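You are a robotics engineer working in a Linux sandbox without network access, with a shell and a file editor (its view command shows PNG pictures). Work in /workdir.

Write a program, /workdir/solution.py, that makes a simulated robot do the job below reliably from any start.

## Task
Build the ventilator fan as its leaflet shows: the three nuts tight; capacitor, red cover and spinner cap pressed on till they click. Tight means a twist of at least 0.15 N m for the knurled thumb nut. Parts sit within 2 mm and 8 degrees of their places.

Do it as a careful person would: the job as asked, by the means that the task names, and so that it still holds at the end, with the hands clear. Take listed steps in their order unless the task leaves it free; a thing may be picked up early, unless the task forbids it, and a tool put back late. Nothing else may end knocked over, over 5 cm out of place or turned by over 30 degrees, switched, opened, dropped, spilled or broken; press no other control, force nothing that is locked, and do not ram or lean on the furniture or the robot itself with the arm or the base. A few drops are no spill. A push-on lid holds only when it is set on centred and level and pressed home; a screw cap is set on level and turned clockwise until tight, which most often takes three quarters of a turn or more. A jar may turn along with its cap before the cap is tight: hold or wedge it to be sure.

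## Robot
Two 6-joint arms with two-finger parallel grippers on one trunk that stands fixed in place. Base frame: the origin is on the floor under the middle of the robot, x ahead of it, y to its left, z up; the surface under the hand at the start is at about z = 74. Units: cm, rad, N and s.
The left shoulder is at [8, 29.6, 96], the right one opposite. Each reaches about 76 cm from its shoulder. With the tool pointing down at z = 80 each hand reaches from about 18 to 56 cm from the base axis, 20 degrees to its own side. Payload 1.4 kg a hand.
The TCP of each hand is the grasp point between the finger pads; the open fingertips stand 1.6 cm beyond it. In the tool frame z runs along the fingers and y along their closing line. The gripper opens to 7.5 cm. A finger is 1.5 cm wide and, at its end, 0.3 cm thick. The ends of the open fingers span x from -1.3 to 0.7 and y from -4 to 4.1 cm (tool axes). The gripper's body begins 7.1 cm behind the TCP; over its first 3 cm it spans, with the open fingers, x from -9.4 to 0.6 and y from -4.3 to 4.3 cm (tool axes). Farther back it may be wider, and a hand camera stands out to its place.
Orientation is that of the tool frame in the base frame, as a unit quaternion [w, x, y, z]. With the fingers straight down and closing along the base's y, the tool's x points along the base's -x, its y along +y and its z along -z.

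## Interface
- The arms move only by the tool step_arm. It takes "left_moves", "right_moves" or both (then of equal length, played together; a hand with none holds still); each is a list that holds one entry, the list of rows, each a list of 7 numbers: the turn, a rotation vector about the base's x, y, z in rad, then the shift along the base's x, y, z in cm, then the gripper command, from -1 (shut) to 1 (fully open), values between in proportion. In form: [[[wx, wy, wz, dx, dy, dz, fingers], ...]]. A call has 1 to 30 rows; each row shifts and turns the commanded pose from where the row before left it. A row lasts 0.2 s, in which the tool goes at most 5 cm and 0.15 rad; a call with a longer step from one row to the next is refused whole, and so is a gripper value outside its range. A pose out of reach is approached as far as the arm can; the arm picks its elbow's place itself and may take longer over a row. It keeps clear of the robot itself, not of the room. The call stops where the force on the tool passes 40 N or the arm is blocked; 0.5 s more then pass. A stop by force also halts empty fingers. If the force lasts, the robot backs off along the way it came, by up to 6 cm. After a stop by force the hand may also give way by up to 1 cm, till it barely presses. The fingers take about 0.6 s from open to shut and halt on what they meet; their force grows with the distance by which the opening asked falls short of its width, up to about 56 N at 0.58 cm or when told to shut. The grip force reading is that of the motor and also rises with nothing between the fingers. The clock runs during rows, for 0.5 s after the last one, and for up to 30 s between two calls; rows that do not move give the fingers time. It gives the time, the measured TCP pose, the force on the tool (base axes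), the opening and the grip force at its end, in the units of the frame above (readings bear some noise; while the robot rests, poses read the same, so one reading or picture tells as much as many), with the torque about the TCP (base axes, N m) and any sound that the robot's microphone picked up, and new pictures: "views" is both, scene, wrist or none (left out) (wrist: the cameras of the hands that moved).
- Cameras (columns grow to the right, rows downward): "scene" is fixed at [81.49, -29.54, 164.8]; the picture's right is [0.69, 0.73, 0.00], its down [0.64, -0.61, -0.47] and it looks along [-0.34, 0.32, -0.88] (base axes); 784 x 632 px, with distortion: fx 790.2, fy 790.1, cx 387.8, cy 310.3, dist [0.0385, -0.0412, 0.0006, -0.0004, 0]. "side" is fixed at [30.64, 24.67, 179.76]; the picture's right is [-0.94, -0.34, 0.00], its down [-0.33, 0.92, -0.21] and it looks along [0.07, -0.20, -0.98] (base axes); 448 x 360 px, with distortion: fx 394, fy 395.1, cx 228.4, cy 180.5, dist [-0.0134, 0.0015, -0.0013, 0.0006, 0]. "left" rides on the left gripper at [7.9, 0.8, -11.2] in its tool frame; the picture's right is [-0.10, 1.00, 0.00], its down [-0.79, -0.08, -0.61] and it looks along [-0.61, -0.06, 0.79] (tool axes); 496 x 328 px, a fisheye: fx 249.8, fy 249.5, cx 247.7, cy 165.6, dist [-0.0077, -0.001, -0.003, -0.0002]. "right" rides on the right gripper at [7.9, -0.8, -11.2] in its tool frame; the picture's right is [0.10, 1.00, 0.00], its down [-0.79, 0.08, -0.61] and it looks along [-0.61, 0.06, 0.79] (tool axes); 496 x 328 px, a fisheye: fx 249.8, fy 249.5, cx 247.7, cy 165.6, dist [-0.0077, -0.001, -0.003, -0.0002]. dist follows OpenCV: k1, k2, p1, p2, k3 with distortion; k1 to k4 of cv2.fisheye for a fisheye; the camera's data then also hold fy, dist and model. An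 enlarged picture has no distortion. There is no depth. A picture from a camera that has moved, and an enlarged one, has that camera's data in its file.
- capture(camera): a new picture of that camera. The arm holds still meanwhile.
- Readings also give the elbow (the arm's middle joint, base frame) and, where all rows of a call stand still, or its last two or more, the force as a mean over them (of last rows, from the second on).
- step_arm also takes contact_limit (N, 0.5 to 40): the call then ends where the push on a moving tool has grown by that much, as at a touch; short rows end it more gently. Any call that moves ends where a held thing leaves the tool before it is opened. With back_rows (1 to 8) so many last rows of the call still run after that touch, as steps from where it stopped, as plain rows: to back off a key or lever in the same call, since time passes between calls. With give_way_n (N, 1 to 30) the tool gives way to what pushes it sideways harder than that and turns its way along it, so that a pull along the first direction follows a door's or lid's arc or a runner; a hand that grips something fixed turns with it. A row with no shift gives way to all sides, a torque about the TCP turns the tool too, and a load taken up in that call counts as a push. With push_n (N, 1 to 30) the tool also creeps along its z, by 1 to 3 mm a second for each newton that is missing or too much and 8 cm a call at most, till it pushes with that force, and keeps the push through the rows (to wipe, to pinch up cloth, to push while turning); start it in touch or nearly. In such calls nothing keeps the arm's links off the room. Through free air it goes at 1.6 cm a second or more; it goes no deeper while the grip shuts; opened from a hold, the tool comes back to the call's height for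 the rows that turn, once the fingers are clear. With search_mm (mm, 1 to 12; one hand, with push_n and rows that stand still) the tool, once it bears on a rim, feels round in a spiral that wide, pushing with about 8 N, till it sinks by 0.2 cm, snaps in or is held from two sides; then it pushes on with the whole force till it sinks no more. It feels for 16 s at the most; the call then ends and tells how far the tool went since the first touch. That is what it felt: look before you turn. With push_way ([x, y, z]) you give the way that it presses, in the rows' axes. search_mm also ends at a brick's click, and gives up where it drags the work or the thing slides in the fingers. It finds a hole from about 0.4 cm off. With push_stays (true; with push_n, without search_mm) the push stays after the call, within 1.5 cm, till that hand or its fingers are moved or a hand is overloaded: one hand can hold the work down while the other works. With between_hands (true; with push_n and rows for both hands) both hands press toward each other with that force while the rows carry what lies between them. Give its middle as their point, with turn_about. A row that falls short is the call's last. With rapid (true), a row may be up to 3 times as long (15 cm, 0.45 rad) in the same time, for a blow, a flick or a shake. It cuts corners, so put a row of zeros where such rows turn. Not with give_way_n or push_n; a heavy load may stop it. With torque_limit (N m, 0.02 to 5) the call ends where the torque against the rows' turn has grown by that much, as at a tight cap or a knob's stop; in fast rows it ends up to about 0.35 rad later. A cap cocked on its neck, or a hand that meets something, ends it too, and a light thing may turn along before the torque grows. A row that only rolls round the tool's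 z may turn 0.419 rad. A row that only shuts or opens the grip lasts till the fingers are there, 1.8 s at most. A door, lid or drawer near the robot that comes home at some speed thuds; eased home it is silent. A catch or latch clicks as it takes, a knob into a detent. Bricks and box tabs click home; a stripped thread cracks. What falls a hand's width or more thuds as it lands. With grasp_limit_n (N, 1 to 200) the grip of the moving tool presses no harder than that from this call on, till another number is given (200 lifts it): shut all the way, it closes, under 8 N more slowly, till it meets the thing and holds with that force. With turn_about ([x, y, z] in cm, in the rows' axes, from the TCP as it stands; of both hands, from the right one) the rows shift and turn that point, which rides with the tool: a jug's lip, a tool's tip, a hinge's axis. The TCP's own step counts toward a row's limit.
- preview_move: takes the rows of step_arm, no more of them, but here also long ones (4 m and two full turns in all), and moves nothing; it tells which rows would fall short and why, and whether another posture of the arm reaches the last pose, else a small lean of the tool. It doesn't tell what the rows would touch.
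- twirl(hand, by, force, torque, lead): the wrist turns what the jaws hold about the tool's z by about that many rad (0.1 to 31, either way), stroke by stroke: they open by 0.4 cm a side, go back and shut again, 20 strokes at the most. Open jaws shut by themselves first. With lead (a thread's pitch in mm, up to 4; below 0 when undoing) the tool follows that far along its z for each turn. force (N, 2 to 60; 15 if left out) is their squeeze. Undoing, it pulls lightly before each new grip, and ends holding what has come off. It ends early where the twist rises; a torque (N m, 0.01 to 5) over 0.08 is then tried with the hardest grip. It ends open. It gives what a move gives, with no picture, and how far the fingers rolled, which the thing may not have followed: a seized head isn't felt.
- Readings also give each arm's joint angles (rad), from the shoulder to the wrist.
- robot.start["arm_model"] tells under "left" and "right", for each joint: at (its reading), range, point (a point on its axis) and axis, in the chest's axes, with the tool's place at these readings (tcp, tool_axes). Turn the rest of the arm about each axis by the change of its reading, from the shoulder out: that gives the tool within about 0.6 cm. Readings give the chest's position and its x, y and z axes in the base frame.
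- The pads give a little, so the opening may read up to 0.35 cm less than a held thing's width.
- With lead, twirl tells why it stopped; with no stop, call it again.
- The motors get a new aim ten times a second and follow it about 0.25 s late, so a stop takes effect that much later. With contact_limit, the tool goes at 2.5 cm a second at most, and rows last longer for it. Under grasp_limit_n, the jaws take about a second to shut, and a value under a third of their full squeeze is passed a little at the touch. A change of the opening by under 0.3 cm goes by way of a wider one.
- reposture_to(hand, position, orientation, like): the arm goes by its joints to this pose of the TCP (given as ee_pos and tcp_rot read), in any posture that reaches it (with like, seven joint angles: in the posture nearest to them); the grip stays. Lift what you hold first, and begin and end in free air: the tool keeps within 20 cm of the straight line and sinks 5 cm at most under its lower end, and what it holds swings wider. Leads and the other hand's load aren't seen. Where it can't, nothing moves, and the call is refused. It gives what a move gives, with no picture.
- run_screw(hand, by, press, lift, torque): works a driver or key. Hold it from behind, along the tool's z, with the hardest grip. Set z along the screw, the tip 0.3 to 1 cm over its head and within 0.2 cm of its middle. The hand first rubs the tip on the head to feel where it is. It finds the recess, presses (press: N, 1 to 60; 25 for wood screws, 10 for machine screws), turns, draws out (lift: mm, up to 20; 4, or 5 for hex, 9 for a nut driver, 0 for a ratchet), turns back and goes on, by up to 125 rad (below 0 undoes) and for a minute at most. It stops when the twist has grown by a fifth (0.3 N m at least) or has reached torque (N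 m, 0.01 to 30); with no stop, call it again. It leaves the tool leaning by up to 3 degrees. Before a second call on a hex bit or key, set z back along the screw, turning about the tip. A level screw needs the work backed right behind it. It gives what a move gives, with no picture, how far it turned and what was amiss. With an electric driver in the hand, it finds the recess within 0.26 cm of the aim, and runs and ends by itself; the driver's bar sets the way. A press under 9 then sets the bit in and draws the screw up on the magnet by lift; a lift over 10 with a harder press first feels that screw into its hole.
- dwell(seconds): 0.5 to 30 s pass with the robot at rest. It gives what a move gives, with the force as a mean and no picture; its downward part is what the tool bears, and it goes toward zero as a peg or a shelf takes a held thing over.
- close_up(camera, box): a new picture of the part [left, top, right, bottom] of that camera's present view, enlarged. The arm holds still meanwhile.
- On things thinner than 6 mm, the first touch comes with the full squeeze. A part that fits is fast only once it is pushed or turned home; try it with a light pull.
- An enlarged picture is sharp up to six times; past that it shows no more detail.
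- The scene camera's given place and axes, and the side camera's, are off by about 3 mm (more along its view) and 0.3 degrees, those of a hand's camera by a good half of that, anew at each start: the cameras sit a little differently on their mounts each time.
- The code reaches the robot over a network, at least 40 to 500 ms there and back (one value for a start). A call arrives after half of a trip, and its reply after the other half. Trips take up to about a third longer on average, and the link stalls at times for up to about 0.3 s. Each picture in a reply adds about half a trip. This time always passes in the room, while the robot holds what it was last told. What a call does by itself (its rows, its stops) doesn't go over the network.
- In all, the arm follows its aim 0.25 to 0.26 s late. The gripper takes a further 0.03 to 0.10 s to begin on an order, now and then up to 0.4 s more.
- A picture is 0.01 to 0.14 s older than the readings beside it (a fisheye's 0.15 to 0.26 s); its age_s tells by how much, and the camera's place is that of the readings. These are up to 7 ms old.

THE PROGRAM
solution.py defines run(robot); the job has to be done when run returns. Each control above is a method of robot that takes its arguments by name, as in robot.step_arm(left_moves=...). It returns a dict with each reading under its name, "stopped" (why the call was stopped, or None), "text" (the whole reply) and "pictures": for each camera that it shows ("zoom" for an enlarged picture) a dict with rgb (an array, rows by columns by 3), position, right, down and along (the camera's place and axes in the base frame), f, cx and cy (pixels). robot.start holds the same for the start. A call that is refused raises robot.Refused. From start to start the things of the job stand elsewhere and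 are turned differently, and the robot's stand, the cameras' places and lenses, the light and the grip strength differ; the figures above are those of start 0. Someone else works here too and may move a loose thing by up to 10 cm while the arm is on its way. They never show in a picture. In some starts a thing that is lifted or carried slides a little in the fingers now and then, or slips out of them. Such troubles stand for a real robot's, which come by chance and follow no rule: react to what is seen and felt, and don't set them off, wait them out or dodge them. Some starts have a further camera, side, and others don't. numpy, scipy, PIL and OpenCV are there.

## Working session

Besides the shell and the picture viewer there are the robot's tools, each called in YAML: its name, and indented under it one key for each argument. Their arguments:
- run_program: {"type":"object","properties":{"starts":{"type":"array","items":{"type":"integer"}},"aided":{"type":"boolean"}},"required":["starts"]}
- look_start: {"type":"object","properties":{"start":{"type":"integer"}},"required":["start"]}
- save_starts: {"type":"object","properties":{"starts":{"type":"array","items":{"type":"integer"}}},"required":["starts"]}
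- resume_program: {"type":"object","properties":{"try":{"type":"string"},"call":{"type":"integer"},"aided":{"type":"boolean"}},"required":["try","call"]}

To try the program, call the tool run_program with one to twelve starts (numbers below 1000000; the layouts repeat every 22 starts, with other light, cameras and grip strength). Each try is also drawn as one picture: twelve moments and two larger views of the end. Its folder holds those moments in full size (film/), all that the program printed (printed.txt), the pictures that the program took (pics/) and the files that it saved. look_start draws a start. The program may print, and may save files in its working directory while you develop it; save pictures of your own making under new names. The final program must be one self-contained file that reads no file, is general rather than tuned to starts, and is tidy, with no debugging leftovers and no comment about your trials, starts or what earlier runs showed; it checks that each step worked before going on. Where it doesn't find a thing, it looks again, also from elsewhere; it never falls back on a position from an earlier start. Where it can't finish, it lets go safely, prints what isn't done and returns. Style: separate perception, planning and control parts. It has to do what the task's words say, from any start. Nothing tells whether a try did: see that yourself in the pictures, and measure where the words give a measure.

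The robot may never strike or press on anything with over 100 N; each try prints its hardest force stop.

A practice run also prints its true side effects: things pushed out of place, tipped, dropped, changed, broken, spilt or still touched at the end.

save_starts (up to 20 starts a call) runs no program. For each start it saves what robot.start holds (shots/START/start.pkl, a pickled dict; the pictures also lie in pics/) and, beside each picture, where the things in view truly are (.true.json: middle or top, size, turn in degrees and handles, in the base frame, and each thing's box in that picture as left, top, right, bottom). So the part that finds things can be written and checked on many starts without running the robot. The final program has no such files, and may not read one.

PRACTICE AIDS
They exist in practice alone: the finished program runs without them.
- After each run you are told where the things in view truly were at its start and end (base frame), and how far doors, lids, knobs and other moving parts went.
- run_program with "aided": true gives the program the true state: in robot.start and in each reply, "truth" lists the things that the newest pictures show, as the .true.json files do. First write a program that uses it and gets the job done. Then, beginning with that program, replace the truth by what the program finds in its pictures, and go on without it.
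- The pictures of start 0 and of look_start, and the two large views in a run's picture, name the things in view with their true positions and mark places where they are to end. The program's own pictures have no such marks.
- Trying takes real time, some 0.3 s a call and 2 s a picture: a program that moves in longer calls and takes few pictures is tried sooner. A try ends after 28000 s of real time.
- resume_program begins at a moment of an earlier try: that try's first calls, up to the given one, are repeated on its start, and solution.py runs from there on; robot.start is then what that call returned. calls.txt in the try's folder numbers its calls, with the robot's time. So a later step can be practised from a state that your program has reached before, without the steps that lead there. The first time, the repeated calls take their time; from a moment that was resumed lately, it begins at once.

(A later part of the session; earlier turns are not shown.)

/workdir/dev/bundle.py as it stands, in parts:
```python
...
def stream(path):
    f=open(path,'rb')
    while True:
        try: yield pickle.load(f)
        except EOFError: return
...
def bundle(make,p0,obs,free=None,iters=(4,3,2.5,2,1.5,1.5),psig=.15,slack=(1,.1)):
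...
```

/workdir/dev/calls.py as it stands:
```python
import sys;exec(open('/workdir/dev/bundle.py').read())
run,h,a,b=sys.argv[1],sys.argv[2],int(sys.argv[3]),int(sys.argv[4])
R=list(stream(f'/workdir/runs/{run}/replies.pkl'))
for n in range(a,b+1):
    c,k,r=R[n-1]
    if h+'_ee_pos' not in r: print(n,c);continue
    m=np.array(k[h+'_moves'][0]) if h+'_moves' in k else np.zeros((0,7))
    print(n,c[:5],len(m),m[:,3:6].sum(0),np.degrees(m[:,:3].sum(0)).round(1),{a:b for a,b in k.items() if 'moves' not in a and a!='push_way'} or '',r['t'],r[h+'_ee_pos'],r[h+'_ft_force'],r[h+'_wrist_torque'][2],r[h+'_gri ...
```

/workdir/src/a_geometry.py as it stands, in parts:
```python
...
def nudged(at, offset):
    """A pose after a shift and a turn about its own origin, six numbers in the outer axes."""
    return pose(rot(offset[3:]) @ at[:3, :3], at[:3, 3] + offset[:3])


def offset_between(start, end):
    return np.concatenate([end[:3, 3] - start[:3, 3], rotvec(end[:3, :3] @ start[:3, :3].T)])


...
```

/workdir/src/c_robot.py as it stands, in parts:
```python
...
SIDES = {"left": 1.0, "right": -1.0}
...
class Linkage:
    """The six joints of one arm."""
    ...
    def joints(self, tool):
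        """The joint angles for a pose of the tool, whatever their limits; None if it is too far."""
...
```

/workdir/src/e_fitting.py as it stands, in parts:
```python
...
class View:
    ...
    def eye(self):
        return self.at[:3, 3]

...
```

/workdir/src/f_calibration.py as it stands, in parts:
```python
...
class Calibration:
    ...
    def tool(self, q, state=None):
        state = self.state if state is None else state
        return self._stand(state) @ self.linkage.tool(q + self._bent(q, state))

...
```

View /workdir/v/leaflet.png

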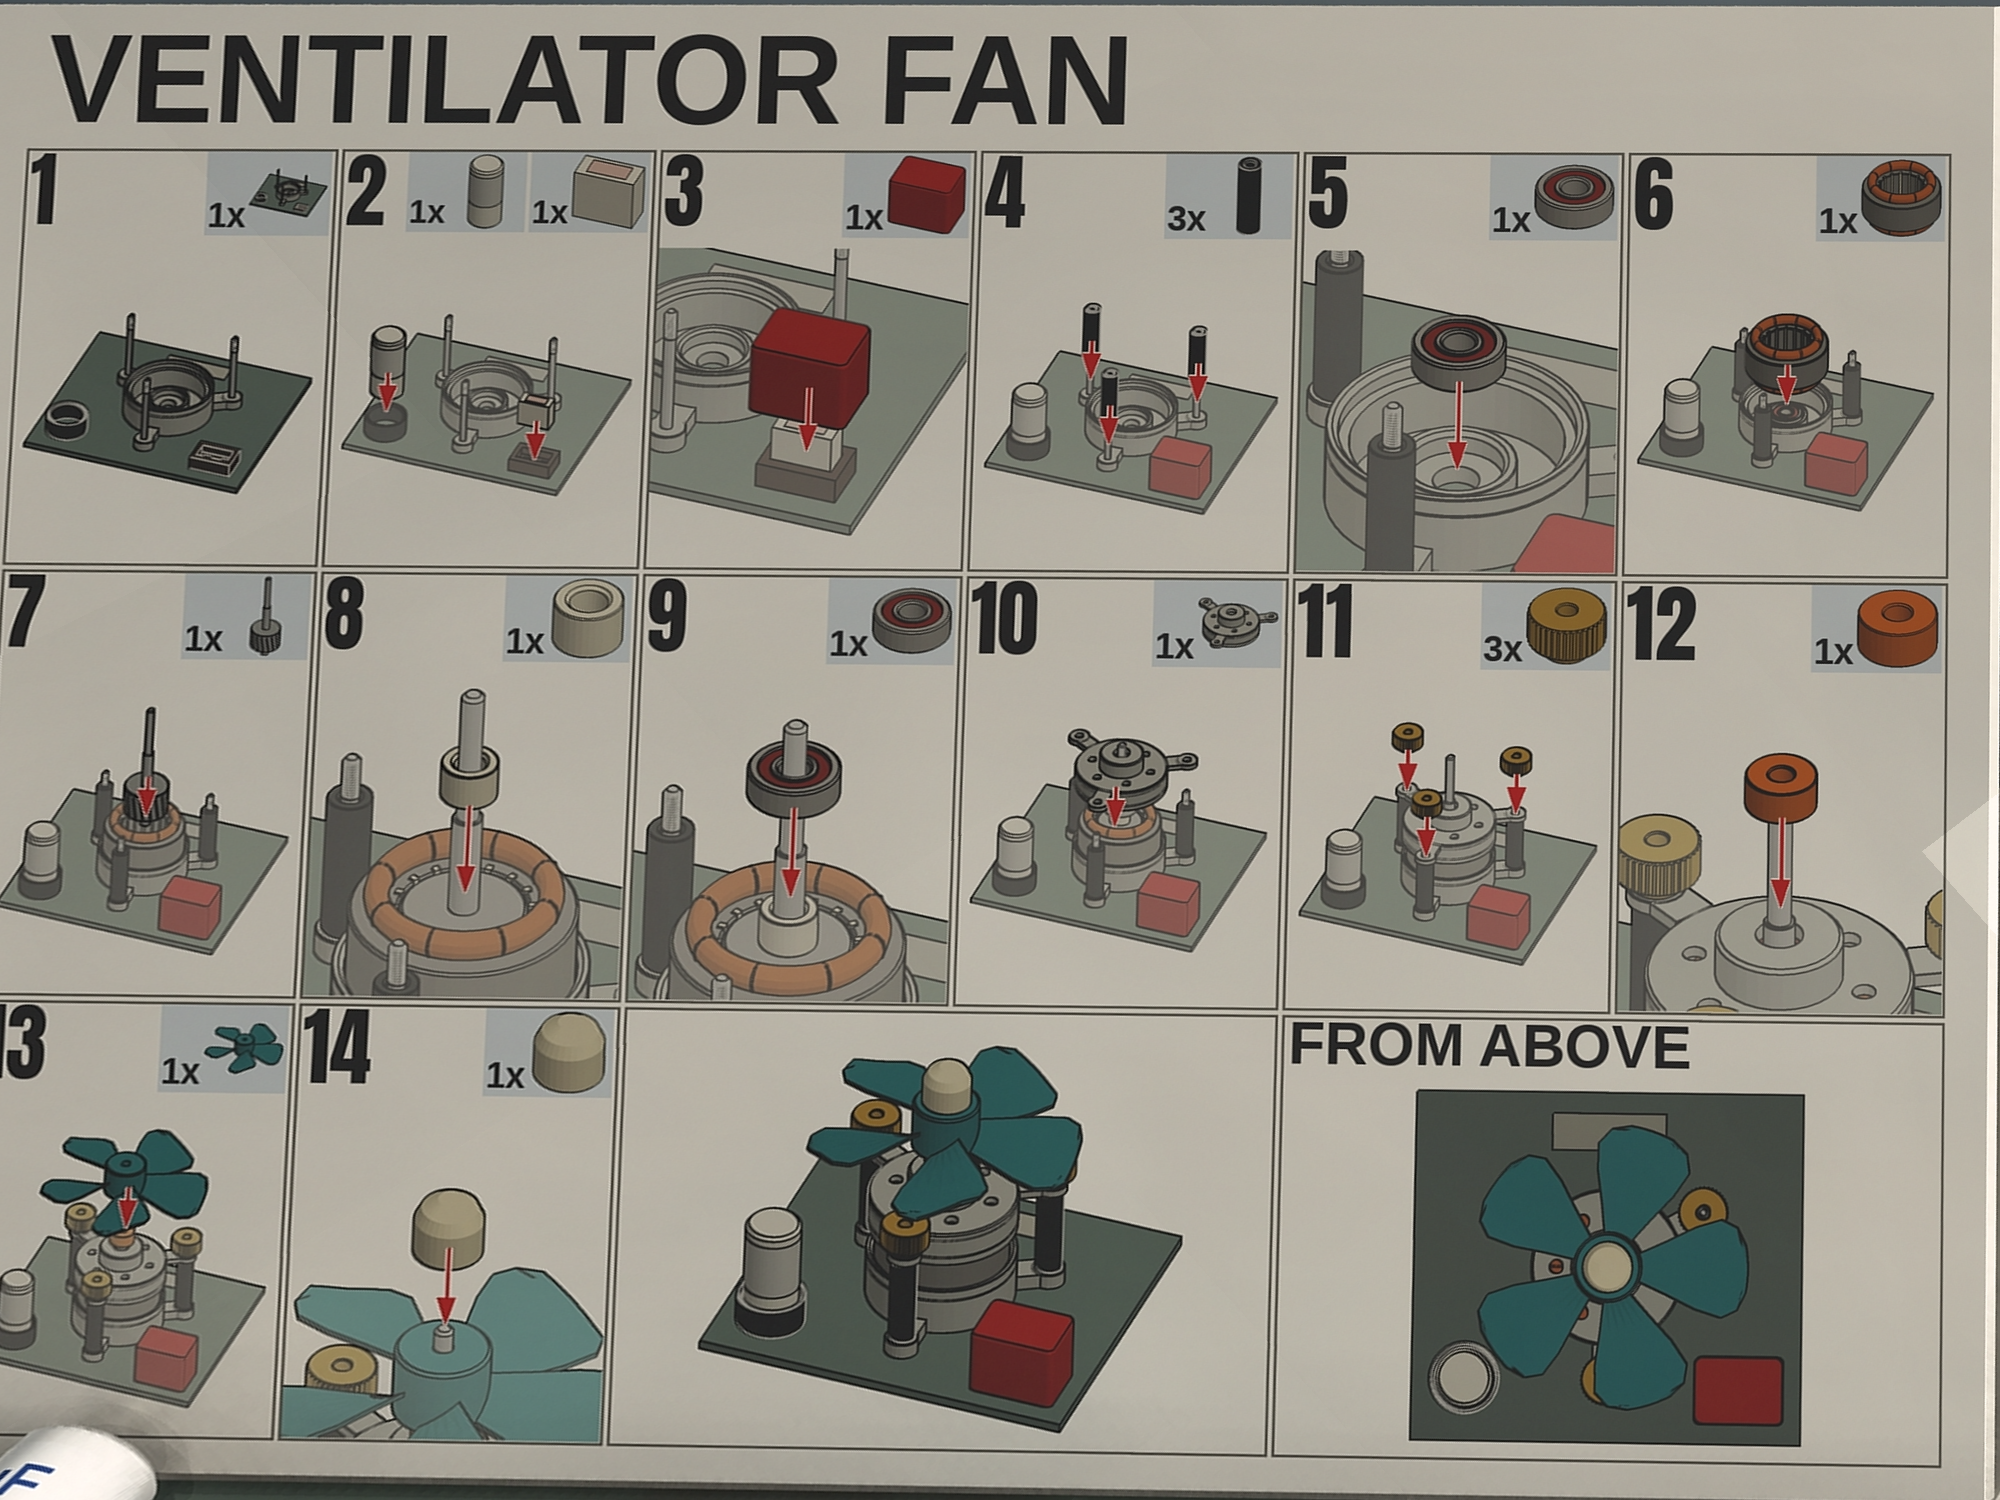

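```bash
cd /workdir; cut -c1-170 runs/009_start0/trace.txt | sed -n 1,330p | awk 'NR>20' | head -240
```

```text
39 65 TRUE frame [36.5, 0.0, 77.3] [74.0, 80.6] -90.0 tilt 0
40 65 fetch step:capacitor
40 65  take L capacitor[32.  34.4 74. ] [0.] 
42 71   fit capacitor s0.56 sh1.00 d [ 0.37 -0.18 -0.08] [ 0.7 -0.4 -0. ] chi3
44 73   settle [32.27 34.16 81.49] 0.15 0.30 2 -> [-0.08 -0.03 -0.15 -0.01  0.    0.  ]
48 78   settle [32.27 34.16 77.79] 0.09 0.09 -> [-0.03 -0.01 -0.02  0.    0.    0.  ]
51 81   fit capacitor s0.50 sh0.65 d [ 0.03  0.07 -0.01] [ 0.3 -0.9  0. ] chi0
51 81 set_in L step:capacitor
51 81  line_up L step:capacitor
53 85   fit capacitor s0.53 sh0.66 d [-0.  0.  0.] [ 0. -0.  0.] chi0
54 85   fit frame s0.54 sh0.53 d [-0.05  0.01 -0.01] [-0.   0.  -0.2] chi0
57 89  settle [31.61  6.01 80.46] 0.10 0.20 3 -> [-0.01  0.06 -0.02  0.    0.    0.  ]
58 89  fit frame s0.53 sh0.52 d [-0.04 -0.05 -0.  ] [-0.   0.  -0.1] chi0
64 95  settle [31.59  5.98 80.16] 0.06 0.12 -> [ 0.02  0.    0.07 -0.   -0.   -0.  ]
64 95  work_in L step:capacitor [-6.2 -4.8  0.8] 0.75
64 95    height_over L [-6.2 -4.8  0.8] -> 1.44
65 96    height_over L [-6.2 -4.8  0.8] -> 1.29
65 96   lower L step:capacitor [-6.2 -4.8  0.8] 0.75 -> False
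65 96   push 6 1.00
67 100   height_over L [-6.2 -4.8  0.8] -> 1.28
67 100    height_over L [-6.2 -4.8  0.8] -> 1.28
68 102    height_over L [-6.2 -4.8  0.8] -> 1.21
68 102   lower L step:capacitor [-6.2 -4.8  0.8] 0.75 -> False
68 102   push 6 1.00
70 106   height_over L [-6.2 -4.8  0.8] -> 1.24
70 106    height_over L [-6.2 -4.8  0.8] -> 1.24
71 108    height_over L [-6.2 -4.8  0.8] -> 1.19
71 108   lower L step:capacitor [-6.2 -4.8  0.8] 0.75 -> False
71 108   push 6 1.00
72 124    !! step_arm None the left tool went since the first touch: [-0.02, -0.04, 0.0]
73 127   height_over L [-6.2 -4.8  0.8] -> 1.23
73 127    height_over L [-6.2 -4.8  0.8] -> 1.23
74 128    height_over L [-6.2 -4.8  0.8] -> 1.11
74 128   lower L step:capacitor [-6.2 -4.8  0.8] 0.75 -> False
74 128   push 6 1.00
75 145    !! step_arm None the left tool went since the first touch: [-0.02, -0.02, 0.0]
76 148   height_over L [-6.2 -4.8  0.8] -> 1.19
77 149  line_up L step:capacitor
79 151   fit capacitor s0.51 sh0.65 d [ 0.01 -0.05 -0.04] [-0.2  0.1  0. ] chi0
80 151   fit frame s0.54 sh0.47 d [0.01 0.09 0.02] [-0.1  0.   0.1] chi0
84 155  settle [31.57  6.09 80.5 ] 0.10 0.20 3 -> [ 0.12 -0.15  0.25 -0.   -0.01 -0.01]
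85 155  fit frame s0.53 sh0.51 d [0.12 0.04 0.01] [-0.   0.   0.1] chi0
90 160  settle [31.66  6.12 80.21] 0.06 0.12 -> [ 0.   -0.04  0.01 -0.    0.   -0.  ]
90 160  work_in L step:capacitor [-6.2 -4.8  0.8] 0.75
90 160    height_over L [-6.2 -4.8  0.8] -> 1.49
91 162    height_over L [-6.2 -4.8  0.8] -> 1.06
91 162   lower L step:capacitor [-6.2 -4.8  0.8] 0.75 -> False
91 162   push 6 1.00
93 166   height_over L [-6.2 -4.8  0.8] -> 0.35
93 166  push 14 2.40
94 169   !! step_arm None heard: snap
95 172 let_go L
98 176  fit frame s0.51 sh0.61 d [-0.1  -0.03  0.  ] [-0.  -0.  -0.1] chi0
99 176  fit capacitor s0.54 sh0.77 d [-0.05  0.04 -0.04] [0.9 1.3 0. ] chi0
99 176 misfit L step:capacitor [-6.2 -4.8  0.8] -> -0.04 0.03
100 176 fetch step:fuse carrier
100 176  take R carrier[ 38.4 -10.8  74. ] [0.] 
103 185   fit fuse carrier s0.64 sh1.00 d [-0.33 -0.05 -0.13] [-0.1  0.  -0.5] chi1
104 186   settle [ 38.13 -10.81  78.14] 0.15 0.30 2 -> [ 0.13  0.04 -0.24 -0.    0.   -0.  ]
112 194   settle [ 38.13 -10.81  76.44] 0.09 0.09 -> [ 0.05  0.12  0.16  0.   -0.   -0.  ]
115 197   fit fuse carrier s0.52 sh0.58 d [ 0.    0.02 -0.15] [-1.3 -1.1  0. ] chi1
115 197 set_in R step:fuse carrier
115 197  line_up R step:fuse carrier
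117 203   fit fuse carrier s0.51 sh0.58 d [-0.   -0.04  0.06] [-1.3  0.   0. ] chi0
118 203   fit frame s0.49 sh0.72 d [-0.1   0.23  0.08] [ 0.1 -0.1 -0.1] chi1
122 208  settle [31.09 -5.61 78.63] 0.10 0.20 3 -> [ 0.02 -0.    0.01  0.   -0.   -0.01]
123 208  fit frame s0.50 sh0.66 d [-0.03  0.05  0.03] [ 0.1 -0.   0. ] chi0
124 209  settle [31.07 -5.57 78.34] 0.06 0.12 -> [ 0.03 -0.03 -0.09  0.   -0.   -0.01]
124 209  work_in R step:fuse carrier [ 5.8 -5.2  1.1] 0.00
124 209    height_over R [ 5.8 -5.2  1.1] -> 0.86
125 211    height_over R [ 5.8 -5.2  1.1] -> -0.10
125 211   lower R step:fuse carrier [ 5.8 -5.2  1.1] 0.00 -> True
125 211 let_go R
128 214  fit frame s0.50 sh0.68 d [ 0.07 -0.04  0.03] [ 0.  -0.  -0.1] chi0
129 214  fit fuse carrier s0.60 sh0.67 d [-0.06 -0.02  0.03] [-0.6 -0.6  0.3] chi2
129 214 misfit R step:fuse carrier [ 5.8 -5.2  1.1] -> 0.03 0.02
129 214 TRUE fuse carrier [31.2, -5.7, 76.1] [75.1, 77.1] -90.0 tilt 0
130 214 fetch step:red cover
130 214  take R cover[ 40.8 -25.4  74. ] [0.] 
132 219   fit red cover s0.63 sh1.00 d [-0.13 -0.81 -0.07] [0.1 0.  0.1] chi2
134 222   settle [ 40.64 -26.18  79.28] 0.15 0.30 2 -> [ 0.05 -0.07 -0.08  0.01  0.01 -0.  ]
142 230   settle [ 40.64 -26.18  76.58] 0.09 0.09 -> [ 0.07 -0.07  0.05 -0.   -0.   -0.  ]
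145 233   fit red cover s0.63 sh0.74 d [-0.09 -0.01 -0.11] [-0.3  2.4  0.1] chi1
145 233 set_in R step:red cover
145 233  line_up R step:red cover
147 237   fit red cover s0.63 sh0.74 d [-0.02  0.05 -0.11] [ 1.   0.3 -0.2] chi1
148 237   fit frame s0.49 sh0.66 d [-0.04  0.05 -0.05] [0.  0.  0.1] chi1
150 240  settle [31.08 -5.77 80.44] 0.10 0.20 3 -> [-0.06  0.04 -0.1   0.    0.   -0.01]
151 240  fit frame s0.50 sh0.63 d [-0.01 -0.    0.  ] [0. 0. 0.] chi0
152 242  settle [31.07 -5.77 80.14] 0.06 0.12 -> [-0.02  0.03 -0.05  0.    0.   -0.01]
152 242  work_in R step:red cover [ 5.8 -5.2  0.7] 1.57
152 242    height_over R [ 5.8 -5.2  0.7] -> 2.65
153 243    height_over R [ 5.8 -5.2  0.7] -> 1.56
154 244    height_over R [ 5.8 -5.2  0.7] -> 1.48
154 244   lower R step:red cover [ 5.8 -5.2  0.7] 1.57 -> True
155 245  settle [31.07 -5.77 79.01] 0.10 0.20 3 -> [-0.01 -0.06 -0.02  0.    0.   -0.01]
156 245  fit frame s0.49 sh0.62 d [-0.01  0.02 -0.  ] [ 0. -0.  0.] chi0
161 250  settle [31.07 -5.76 78.71] 0.06 0.12 -> [-0.   -0.   -0.01  0.    0.    0.  ]
161 250  work_in R step:red cover [ 5.8 -5.2  0.7] 0.42
161 250    height_over R [ 5.8 -5.2  0.7] -> 1.18
162 252    height_over R [ 5.8 -5.2  0.7] -> 0.29
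162 252   lower R step:red cover [ 5.8 -5.2  0.7] 0.42 -> True
162 252  push 14 2.40
163 255   !! step_arm None heard: snap
164 258 let_go R
167 261  fit frame s0.50 sh0.60 d [ 0.03 -0.05  0.02] [ 0.   0.  -0.1] chi0
168 261  fit red cover s0.62 sh1.00 d [ 0.01 -0.07 -0.02] [-2.1 -0.7  0.1] chi0
168 261 misfit R step:red cover [ 5.8 -5.2  0.7] -> -0.02 0.04
169 261 fetch step:tube
169 261  take L tube[36.3 39.3 74. ] [0.] 
172 269   fit tube s0.38 sh1.00 d [-0.37  0.47 -0.06] [0.6 0.2 0. ] chi3
173 270   settle [36.   39.69 80.29] 0.15 0.30 2 -> [ 0.02  0.01 -0.19 -0.   -0.    0.  ]
179 276   settle [36.   39.69 77.09] 0.09 0.09 -> [-0.08 -0.01  0.02  0.    0.   -0.  ]
182 279   fit tube s0.42 sh0.55 d [-0.02  0.03 -0.05] [-0.   0.1 -0. ] chi0
182 279 set_in L step:tube
182 279  line_up L step:tube
184 284   fit tube s0.48 sh0.55 d [ 0.01 -0.   -0.01] [-0.   0.1 -0. ] chi0
185 284   fit frame s0.46 sh0.63 d [ 0.03 -0.27 -0.03] [-0.1  0.   0.2] chi1
187 287  settle [31.58 -0.19 84.36] 0.10 0.20 3 -> [-0.06  0.04 -0.1   0.    0.   -0.  ]
188 287  fit frame s0.48 sh0.60 d [ 0.01 -0.08 -0.  ] [-0.1  0.  -0.1] chi0
190 290  settle [31.59 -0.25 84.06] 0.06 0.12 -> [ 0.01  0.01  0.1   0.   -0.   -0.  ]
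190 290  work_in L step:tube [ 0.  -4.8  1.4] 0.00
190 290    height_over L [ 0.  -4.8  1.4] -> 5.35
191 291    height_over L [ 0.  -4.8  1.4] -> 4.28
192 293    height_over L [ 0.  -4.8  1.4] -> 2.75
193 294    height_over L [ 0.  -4.8  1.4] -> 1.18
194 296    height_over L [ 0.  -4.8  1.4] -> -0.11
194 296   lower L step:tube [ 0.  -4.8  1.4] 0.00 -> True
194 296 let_go L
197 299  fit frame s0.47 sh0.54 d [-0.04  0.03  0.01] [-0.  0. -0.] chi0
198 299  fit tube s0.37 sh0.93 d [ 0.01 -0.04  0.01] [ 0.1 -0.1  0. ] chi1
198 299 misfit L step:tube [ 0.  -4.8  1.4] -> 0.01 0.00
198 299 TRUE tube [31.7, 0.0, 77.4] [75.4, 79.4] 10.0 tilt 0
199 299 fetch step:tube
199 299  take L tube[44.1 23.8 75.2] [0.] 
201 304   fit tube s0.49 sh1.00 d [-0.09  0.25 -0.12] [ 0.4 -0.   0. ] chi1
203 306   settle [43.97 24.04 81.49] 0.15 0.30 2 -> [ 0.02  0.1  -0.14 -0.    0.    0.  ]
208 312   settle [43.97 24.04 78.29] 0.09 0.09 -> [-0.02  0.04 -0.05  0.    0.    0.  ]
211 314   fit tube s0.42 sh0.62 d [ 0.02  0.01 -0.02] [-0.1  1.1  0. ] chi1
211 314 set_in L step:tube
211 314  line_up L step:tube
213 319   fit tube s0.46 sh0.64 d [ 0.   -0.01 -0.02] [0.1 0.1 0. ] chi0
214 319   fit frame s0.48 sh0.68 d [0.16 0.06 0.02] [-0.1 -0.   0.2] chi1
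216 322  settle [38.78 -4.24 84.42] 0.10 0.20 3 -> [ 0.01  0.06 -0.03 -0.   -0.    0.  ]
217 322  fit frame s0.49 sh0.67 d [0.03 0.11 0.01] [-0.   0.   0.1] chi0
220 325  settle [38.81 -4.12 84.13] 0.06 0.12 -> [-0.   -0.02 -0.03  0.    0.   -0.  ]
220 325  work_in L step:tube [4.16 2.4  1.4 ] 0.00
220 325    height_over L [4.16 2.4  1.4 ] -> 5.48
221 326    height_over L [4.16 2.4  1.4 ] -> 4.99
221 326   lower L step:tube [4.16 2.4  1.4 ] 0.00 -> False
221 326   push 6 1.00
223 331   height_over L [4.16 2.4  1.4 ] -> 2.05
223 331    height_over L [4.16 2.4  1.4 ] -> 2.05
224 332    height_over L [4.16 2.4  1.4 ] -> 0.72
225 333    height_over L [4.16 2.4  1.4 ] -> -0.16
225 333   lower L step:tube [4.16 2.4  1.4 ] 0.00 -> True
225 333 let_go L
228 337  fit frame s0.48 sh0.65 d [-0.02 -0.    0.02] [-0. -0. -0.] chi0
229 337  fit tube s0.53 sh0.93 d [ 0.06 -0.01 -0.03] [ 0.3 -0.2  0. ] chi2
229 337 misfit L step:tube [4.16 2.4  1.4 ] -> -0.03 0.00
229 337 TRUE tube [38.9, -4.1, 77.4] [75.4, 79.4] 57.0 tilt 0
230 337 fetch step:tube
230 337  take L tube[53.5 38.4 74. ] [0.] 
232 342   fit tube s0.48 sh1.00 d [-0.11  0.3   0.01] [0.7 0.1 0. ] chi2
235 346   settle [53.42 38.64 80.3 ] 0.15 0.30 2 -> [-0.07 -0.05 -0.05 -0.01  0.    0.  ]
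243 354   settle [53.42 38.64 77.1 ] 0.09 0.09 -> [ 0.22  0.08  0.34  0.   -0.01  0.  ]
246 356   fit tube s0.35 sh0.60 d [-0.08  0.09 -0.09] [0.1 0.1 0. ] chi1
246 356 set_in L step:tube
246 356  line_up L step:tube
248 362   fit tube s0.42 sh0.69 d [ 0.03  0.02 -0.07] [-0.5 -0.1 -0. ] chi1
249 362   fit frame s0.50 sh0.74 d [-0.08 -0.17 -0.12] [ 0.  -0.  -0.1] chi3
253 366  settle [38.72  3.87 84.09] 0.10 0.20 3 -> [-0.03  0.01 -0.04 -0.   -0.   -0.  ]
254 366  fit frame s0.52 sh0.71 d [ 0.09  0.08 -0.08] [ 0.1 -0.   0.1] chi2
256 369  settle [38.79  3.94 83.73] 0.06 0.12 -> [ 0.05  0.02  0.04  0.    0.   -0.  ]
256 369  work_in L step:tube [-4.16  2.4   1.4 ] 0.00
256 369    height_over L [-4.16  2.4   1.4 ] -> 5.41
257 370    height_over L [-4.16  2.4   1.4 ] -> 4.25
258 372    height_over L [-4.16  2.4   1.4 ] -> 2.78
259 373    height_over L [-4.16  2.4   1.4 ] -> 1.33
260 375    height_over L [-4.16  2.4   1.4 ] -> -0.05
261 376    height_over L [-4.16  2.4   1.4 ] -> -0.05
261 376   lower L step:tube [-4.16  2.4   1.4 ] 0.00 -> True
261 376 let_go L
264 380  fit frame s0.52 sh0.71 d [-0.04  0.01  0.02] [ 0. -0. -0.] chi0
265 380  fit tube s0.38 sh0.93 d [0.03 0.02 0.07] [ 0.3 -0.1 -0. ] chi0
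265 380 misfit L step:tube [-4.16  2.4   1.4 ] -> 0.07 0.00
265 380 TRUE tube [38.9, 4.1, 77.4] [75.4, 79.4] -20.0 tilt 0
266 380 fetch step:bearing
266 380  take L bearing[43.9 40.8 74. ] [0.] 
268 386   fit bearing s0.50 sh1.00 d [-0.17  0.29  0.01] [0.1 0.1 0. ] chi1
270 388   settle [43.77 41.06 77.1 ] 0.15 0.30 2 -> [-0.01  0.03 -0.18  0.    0.   -0.  ]
272 390   settle [43.77 41.06 75.9 ] 0.09 0.09 -> [-0.02  0.07 -0.09  0.   -0.01  0.  ]
275 393   fit bearing s0.44 sh0.90 d [ 0.07  0.04 -0.07] [ 0.3 -1.   0. ] chi1
275 393 set_in L step:bearing
275 393  line_up L step:bearing
277 399   fit bearing s0.48 sh0.90 d [-0.01  0.02  0.03] [ 0.5  0.3 -0. ] chi0
278 399   fit frame s0.45 sh0.60 d [-0.02 -0.01  0.  ] [-0. -0. -0.] chi0
281 403  settle [36.34 -0.1  78.31] 0.10 0.20 3 -> [ 0.02 -0.08 -0.05 -0.    0.    0.  ]
282 403  fit frame s0.42 sh0.54 d [-0.09 -0.09  0.02] [ 0.  -0.   0.1] chi0
289 410  settle [36.26 -0.19 78.02] 0.06 0.12 -> [ 0.07  0.03  0.13 -0.   -0.01  0.  ]
289 410  work_in L step:bearing [0.  0.  1.2] 0.28
289 410    height_over L [0.  0.  1.2] -> 0.66
290 411    height_over L [0.  0.  1.2] -> 0.41
290 411   lower L step:bearing [0.  0.  1.2] 0.28 -> True
290 411 let_go L
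293 414  fit frame s0.45 sh0.59 d [-0.01  0.02  0.02] [-0. -0. -0.] chi0
294 414  fit bearing s0.54 sh0.84 d [0.   0.01 0.05] [-0.1 -0.  -0. ] chi0
294 414 misfit L step:bearing [0.  0.  1.2] -> 0.05 0.00
294 414 TRUE bearing [36.5, 0.0, 75.6] [75.2, 76.0] -150.0 tilt 0
295 414 fetch step:stator
295 414  take R stator[ 38.9 -34.7  74. ] [0.] 
298 423   fit stator s0.41 sh1.00 d [-0.53 -0.52 -0.09] [-0.  0. -0.] chi3
300 426   settle [ 38.48 -35.14  79.88] 0.15 0.30 2 -> [ 0.07  0.08 -0.07 -0.   -0.    0.  ]
303 429   settle [ 38.48 -35.14  77.18] 0.09 0.09 -> [ 0.03 -0.01  0.08  0.    0.    0.  ]
306 432   fit stator s0.42 sh0.97 d [ 0.06 -0.01 -0.03] [-0.5 -0.7 -0. ] chi1
306 432 set_in R step:stator
306 432  line_up R step:stator
308 437   fit stator s0.40 sh0.97 d [ 0.02  0.03 -0.04] [ 0.2 -0.1 -0. ] chi0
309 437   fit frame s0.49 sh0.51 d [-0.03  0.15  0.03] [ 0.   0.  -0.4] chi1
312 441  settle [36.24 -0.12 80.57] 0.10 0.20 3 -> [-0.06  0.04  0.03 -0.    0.    0.  ]
313 441  fit frame s0.49 sh0.49 d [-0.11  0.08  0.02] [-0.   0.   0.1] chi0
316 444  settle [36.15 -0.05 80.28] 0.06 0.12 -> [ 0.02 -0.03  0.02  0.    0.    0.  ]
316 444  work_in R step:stator [0.   0.   1.62] 1.05
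316 444    height_over R [0.   0.   1.62] -> 1.41
317 446    height_over R [0.   0.   1.62] -> 0.81
317 446   lower R step:stator [0.   0.   1.62] 1.05 -> True
318 447  settle [36.15 -0.05 79.8 ] 0.10 0.20 3 -> [ 0.08  0.03  0.15  0.   -0.    0.  ]
319 447  fit frame s0.50 sh0.46 d [ 0.03 -0.03  0.02] [-0.  0. -0.] chi0
323 451  settle [36.17 -0.08 79.51] 0.06 0.12 -> [-0.04 -0.01 -0.01  0.    0.   -0.  ]
323 451  work_in R step:stator [0.   0.   1.62] 0.00
323 451    height_over R [0.   0.   1.62] -> 0.66
324 452    height_over R [0.   0.   1.62] -> -0.12
324 452   lower R step:stator [0.   0.   1.62] 0.00 -> True
324 452 let_go R
327 456  fit frame s0.52 sh0.50 d [ 0.06 -0.04 -0.  ] [-0.   0.  -0.1] chi0
328 456  fit stator s0.39 sh0.88 d [-0.04  0.03 -0.03] [ 0.3 -0.4  0.1] chi1
328 456 misfit R step:stator [0.   0.   1.62] -> -0.03 0.01
328 456 TRUE stator [36.4, 0.0, 77.5] [75.6, 79.4] -20.0 tilt 0
329 456 fetch step:rotor
329 456  take L rotor[67.2 35.  74. ] [0.   0.09 0.17 0.26 0.35 0.44 0.52 0.61 0.7  0.79 0.87] 
```

View /workdir/start0/pics/000_scene.png

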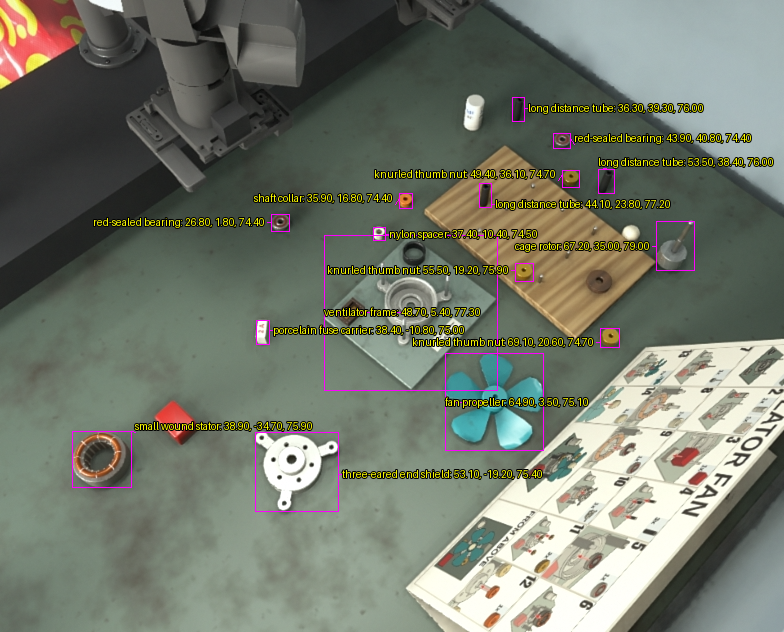

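```bash
cd /workdir; export OPENBLAS_NUM_THREADS=1; cat > /tmp/stiff.py <<'E'
exec(open('/workdir/dev/bundle.py').read())
def jac(L,q):
    t=L.tool(q);return np.column_stack([offset_between(t,L.tool(q+1e-6*e))/1e-6 for e in np.eye(6)])*np.array([.01]*3+[1]*3)[:,None]
rows=[]
for run in ['009_start0','009_start22','009_start44','009_start66','008_start0','008_start22']:
    R=list(stream(f'/workdir/runs/{run}/replies.pkl'))
    for h in SIDES:
        L=Linkage(h,R[0][2]['chest position']);cmd=None;first=True;dat=[]
        for c,k,r in R:
            if c!='step_arm': continue
            q=np.delete(r[h+'_joint angles'],2)
            if h+'_moves' in k:
                if 'push_n' in k or r['stopped']: break
                m=np.array(k[h+'_moves'][0])
                if cmd is None:
                    # unknown start: anchor at first
                    cmd=L.tool(q);continue
                for row in m: cmd=nudged(cmd,np.r_[row[3:6],row[:3]])
                qc=L.joints(cmd)
                if qc is None: continue
                tau=jac(L,q).T@np.r_[r[h+'_ft_force'],r[h+'_wrist_torque']]
                dat.append((qc-q,tau,q,offset_between(L.tool(q),cmd)))
        if len(dat)<12: continue
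        D,T,Q,O=map(np.array,zip(*dat))
        # within-posture differences
        same=np.abs(np.diff(Q,axis=0)).max(1)<.1
        dD,dT=np.diff(D,axis=0)[same],np.diff(T,axis=0)[same]
        K=(dD*dT).sum(0)/(dD*dD).sum(0);cor=[np.corrcoef(dD[:,j],dT[:,j])[0,1] for j in range(6)]
        print(run,h,len(dat),'K',K,'corr',np.array(cor),'sd tau',T.std(0),'mean',T.mean(0),'sd dq',1000*dD.std(0))
E
python /tmp/stiff.py; python dev/calls.py 009_start0 left 57 98
```

```text
009_start0 left 39 K [ 43.32 -56.32 -55.14 -28.25  -1.21   3.8 ] corr [ 0.26 -0.35 -0.2  -0.17 -0.03  0.11] sd tau [0.21 1.22 1.42 1.05 0.1  0.06] mean [-0.08  0.55  0.58  0.33  0.01  0.01] sd dq [1.85 7.97 8.03 9.91 2.08 2.71]
009_start0 right 52 K [ 28.71 -39.1  -88.56 -20.4   -7.94  -3.25] corr [ 0.19 -0.21 -0.21 -0.09 -0.17 -0.08] sd tau [0.21 0.51 1.16 0.79 0.11 0.12] mean [ 0.02 -0.04  0.16  0.17 -0.01  0.01] sd dq [1.66 3.4  3.71 4.3  2.68 2.64]
009_start22 left 46 K [-34.23 -56.78 -30.76  12.34   1.64  -1.14] corr [-0.15 -0.42 -0.11  0.09  0.03 -0.03] sd tau [0.25 1.16 1.3  0.95 0.11 0.07] mean [-0.05 -0.09  0.06  0.14  0.04 -0.01] sd dq [ 1.43  8.52  6.84 11.22  2.32  2.95]
009_start22 right 26 K [-27.22 -91.21 -59.35  17.57  18.19   3.18] corr [-0.19 -0.8  -0.19  0.11  0.25  0.06] sd tau [0.34 0.75 1.36 1.08 0.13 0.15] mean [-0.06  0.    0.09  0.08 -0.02  0.05] sd dq [2.46 6.79 4.16 4.72 2.62 2.51]
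009_start44 left 39 K [ 45.6  -86.01 -45.25  12.31  -0.51  -3.97] corr [ 0.27 -0.49 -0.11  0.04 -0.   -0.08] sd tau [0.24 1.5  1.58 1.18 0.1  0.08] mean [-0.1   0.68  0.65  0.33  0.03 -0.01] sd dq [1.99 8.52 6.2  7.72 1.98 2.54]
009_start44 right 51 K [ 22.06 -41.75  42.18 -56.65   2.19  -0.34] corr [ 0.16 -0.34  0.13 -0.31  0.03 -0.01] sd tau [0.21 0.51 1.05 0.77 0.09 0.11] mean [-0.01 -0.01  0.11  0.09 -0.    0.02] sd dq [2.2  4.55 4.26 5.13 2.05 2.89]
009_start66 left 43 K [ 57.39 -63.01  13.81 -35.33 -12.1    1.8 ] corr [ 0.28 -0.32  0.04 -0.14 -0.27  0.03] sd tau [0.3  1.31 1.66 1.33 0.1  0.1 ] mean [-0.03  0.28  0.13 -0.06  0.02 -0.03] sd dq [1.91 6.87 6.67 7.64 2.76 1.92]
009_start66 right 52 K [ 40.3  -66.57 -91.94   7.19  -2.58   5.19] corr [ 0.3  -0.39 -0.27  0.03 -0.05  0.11] sd tau [0.23 0.53 1.12 0.74 0.09 0.1 ] mean [-0.03  0.01  0.18  0.19  0.01 -0.03] sd dq [2.   4.   4.51 4.39 2.23 2.51]
008_start0 left 47 K [-55.4  -61.84 -22.26 -25.71  38.29  -7.07] corr [-0.57 -0.4  -0.07 -0.25  0.51 -0.31] sd tau [0.21 0.96 1.29 1.04 0.11 0.07] mean [ 0.08  0.34  0.35  0.23 -0.04  0.02] sd dq [ 2.87  6.62  5.86 14.21  2.06  3.91]
008_start0 right 24 K [ -13.77  -32.4  -114.69  -14.51   -8.38    2.77] corr [-0.13 -0.43 -0.3  -0.12 -0.14  0.08] sd tau [0.23 0.54 0.95 0.66 0.1  0.08] mean [-0.05 -0.2  -0.19 -0.01  0.01 -0.01] sd dq [2.34 5.64 2.68 6.19 2.14 2.99]
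008_start22 left 38 K [ -35.98 -103.5  -100.9   -24.63   -2.42   -2.5 ] corr [-0.16 -0.59 -0.26 -0.24 -0.05 -0.08] sd tau [0.32 1.09 1.31 0.91 0.13 0.08] mean [ 0.1   0.38  0.6   0.42 -0.02  0.02] sd dq [ 1.66  6.26  5.18 14.78  3.03  3.02]
008_start22 right 22 K [-46.84 -40.89  38.79  31.05 -10.32 -44.25] corr [-0.39 -0.44  0.06  0.09 -0.17 -0.61] sd tau [0.25 0.57 1.29 0.99 0.12 0.13] mean [-0.08 -0.    0.22  0.27  0.01  0.06] sd dq [2.38 5.7  2.49 3.42 2.25 1.94]
57 step_ 1 [-0.04 -0.07 -0.07] [ 0.1 -0.1  0.1]  88.6 [31.43, 5.55, 80.52] [-0.4, 1.0, -0.5] -0.02 2.34 
58 close_up
59 step_ 2 [-0.03 -0.04 -0.3 ] [-0.   0.  -0.1]  90.2 [31.45, 5.42, 80.29] [0.7, 0.8, 0.7] -0.05 2.34 
60 step_ 1 [-0.07  0.1  -0.08] [0.1 0.2 0. ]  91.1 [31.39, 5.62, 80.08] [1.0, -2.3, -2.4] 0.04 2.34 
61 step_ 1 [ 0.03 -0.08  0.09] [-0.2 -0.2 -0.1]  92.0 [31.33, 5.45, 79.97] [-0.8, 1.8, -2.1] -0.06 2.34 
62 step_ 1 [0.05 0.07 0.18] [-0.   0.   0.1]  92.9 [31.39, 5.53, 79.99] [0.2, -0.3, -0.5] 0.02 2.34 
63 step_ 1 [0.04 0.01 0.17] [-0.1 -0.   0. ]  93.8 [31.4, 5.57, 80.07] [-1.4, 2.3, -1.3] 0.01 2.34 
64 step_ 1 [ 0.04 -0.02  0.11] [-0.1 -0.1 -0. ]  94.7 [31.41, 5.53, 80.16] [-0.7, 0.6, -0.9] 0.01 2.34 
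65 step_ 3 [-0.    0.   -1.05] [ 0.  0. -0.]  96.0 [31.6, 5.3, 79.99] [-1.9, 1.8, 2.2] -0.06 2.34 
66 step_ 5 [0. 0. 0.] [0. 0. 0.] {'push_n': 6} 97.7 [31.69, 5.38, 79.91] [0.8, -0.8, 7.1] 0.03 2.34 
67 step_ 10 [0. 0. 0.] [0. 0. 0.] {'push_n': 1} 100.5 [31.67, 5.35, 79.95] [-0.6, -1.2, 4.7] -0.03 2.34 
68 step_ 3 [-0.3   0.2  -0.84] [ 0.4  0.5 -0.2]  101.8 [31.64, 5.34, 79.88] [0.5, -0.3, 8.8] 0.02 2.34 
69 step_ 5 [0. 0. 0.] [0. 0. 0.] {'push_n': 6} 103.5 [31.68, 5.38, 79.9] [0.4, -0.9, 8.2] 0.02 2.34 
70 step_ 10 [0. 0. 0.] [0. 0. 0.] {'push_n': 1} 106.2 [31.64, 5.34, 79.92] [0.1, -0.3, 6.1] 0.04 2.34 
71 step_ 3 [-0.24  0.23 -0.8 ] [0.4 0.5 0.1]  107.5 [31.65, 5.36, 79.87] [2.3, -0.8, 10.6] 0.02 2.34 
72 step_ 5 [0. 0. 0.] [0. 0. 0.] {'push_n': 6, 'search_mm': 4} 124.4 [31.61, 5.32, 79.87] [-2.0, 1.3, 9.5] -0.04 2.34 
73 step_ 10 [0. 0. 0.] [0. 0. 0.] {'push_n': 1} 127.1 [31.57, 5.27, 79.92] [0.5, 0.0, 4.7] -0.04 2.34 
74 step_ 3 [-0.19  0.25 -0.78] [0.2 0.9 0.5]  128.4 [31.62, 5.32, 79.87] [-0.5, -0.4, 10.6] -0.04 2.34 
75 step_ 5 [0. 0. 0.] [0. 0. 0.] {'push_n': 6, 'search_mm': 4} 145.3 [31.53, 5.25, 79.87] [0.7, 0.8, 9.3] -0.02 2.34 
76 step_ 10 [0. 0. 0.] [0. 0. 0.] {'push_n': 1} 148.1 [31.52, 5.26, 79.89] [0.9, -0.4, 7.5] -0.02 2.34 
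77 step_ 2 [-0.17  0.29  1.1 ] [ 0.3  0.2 -0.1]  149.2 [31.18, 5.7, 79.95] [0.8, -0.8, 0.7] 0.03 2.34 
78 step_ 4 [ 0.24 -0.15  1.57] [-0.5 -0.6 -0.1]  150.7 [30.91, 5.99, 80.68] [-3.5, 2.2, -2.1] 0.02 2.34 
79 close_up
80 close_up
81 step_ 2 [-0.02  0.13 -0.95] [ 0.2 -0.1  0.1]  152.6 [31.01, 5.86, 80.42] [0.4, 0.5, 1.0] 0.01 2.34 
82 step_ 1 [ 0.25 -0.11  0.07] [-0.4 -0.7  0.1]  153.5 [31.04, 5.88, 80.29] [-3.3, 2.3, 0.2] -0.01 2.34 
83 step_ 1 [ 0.23 -0.17  0.19] [-0.4 -0.6 -0.2]  154.4 [31.12, 5.75, 80.31] [-3.1, 2.9, -1.1] 0.01 2.34 
84 step_ 1 [ 0.18 -0.05  0.17] [-0.2 -0.4 -0.1]  155.3 [31.27, 5.75, 80.36] [-0.8, 0.6, -0.7] 0.02 2.34 
85 close_up
86 step_ 2 [ 0.11  0.04 -0.29] [-0.   0.   0.1]  156.8 [31.42, 5.72, 80.34] [-1.1, 1.2, -0.5] 0.03 2.34 
87 step_ 1 [ 0.03 -0.04 -0.03] [-0.  -0.1 -0.1]  157.7 [31.43, 5.58, 80.28] [-4.1, 4.1, 0.2] -0.08 2.34 
88 step_ 1 [0.08 0.09 0.03] [0.1 0.  0.3]  158.6 [31.64, 5.7, 80.33] [5.5, -5.0, -1.5] 0.02 2.34 
89 step_ 1 [-0.11  0.02 -0.01] [0.3 0.2 0.2]  159.6 [31.65, 5.68, 80.33] [4.8, -5.2, -1.9] 0.02 2.34 
90 step_ 1 [-0.15  0.01 -0.02] [ 0.3  0.2 -0.2]  160.5 [31.49, 5.75, 80.29] [-1.4, 2.0, -0.2] -0.01 2.34 
91 step_ 3 [-0.   -0.   -1.05] [ 0.  0. -0.]  161.8 [31.5, 5.68, 79.86] [0.1, 0.5, 2.0] -0.04 2.34 
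92 step_ 5 [0. 0. 0.] [0. 0. 0.] {'push_n': 6} 163.5 [31.46, 5.56, 79.34] [-0.1, 0.4, 4.5] -0.01 2.34 
93 step_ 10 [0. 0. 0.] [0. 0. 0.] {'push_n': 1} 166.2 [31.47, 5.58, 79.09] [0.5, -0.1, 4.7] -0.02 2.34 
94 step_ 12 [0. 0. 0.] [0. 0. 0.] {'push_n': 14} 169.3 [31.46, 5.58, 78.4] [-1.6, 1.0, 14.0] -0.02 2.34 
95 step_ 10 [0. 0. 0.] [0. 0. 0.] {'push_n': 1} 172.0 [31.46, 5.54, 78.5] [0.3, -0.9, 7.1] -0.02 2.34 
96 step_ 3 [0. 0. 0.] [0. 0. 0.]  174.4 [31.39, 5.57, 78.58] [0.4, 1.4, 0.0] -0.01 3.94 
97 step_ 6 [ 0.07 -0.03  4.  ] [-0. -0.  0.]  176.3 [31.48, 5.67, 80.7] [-1.0, 0.5, -1.1] -0.03 3.94 
98 close_up
```

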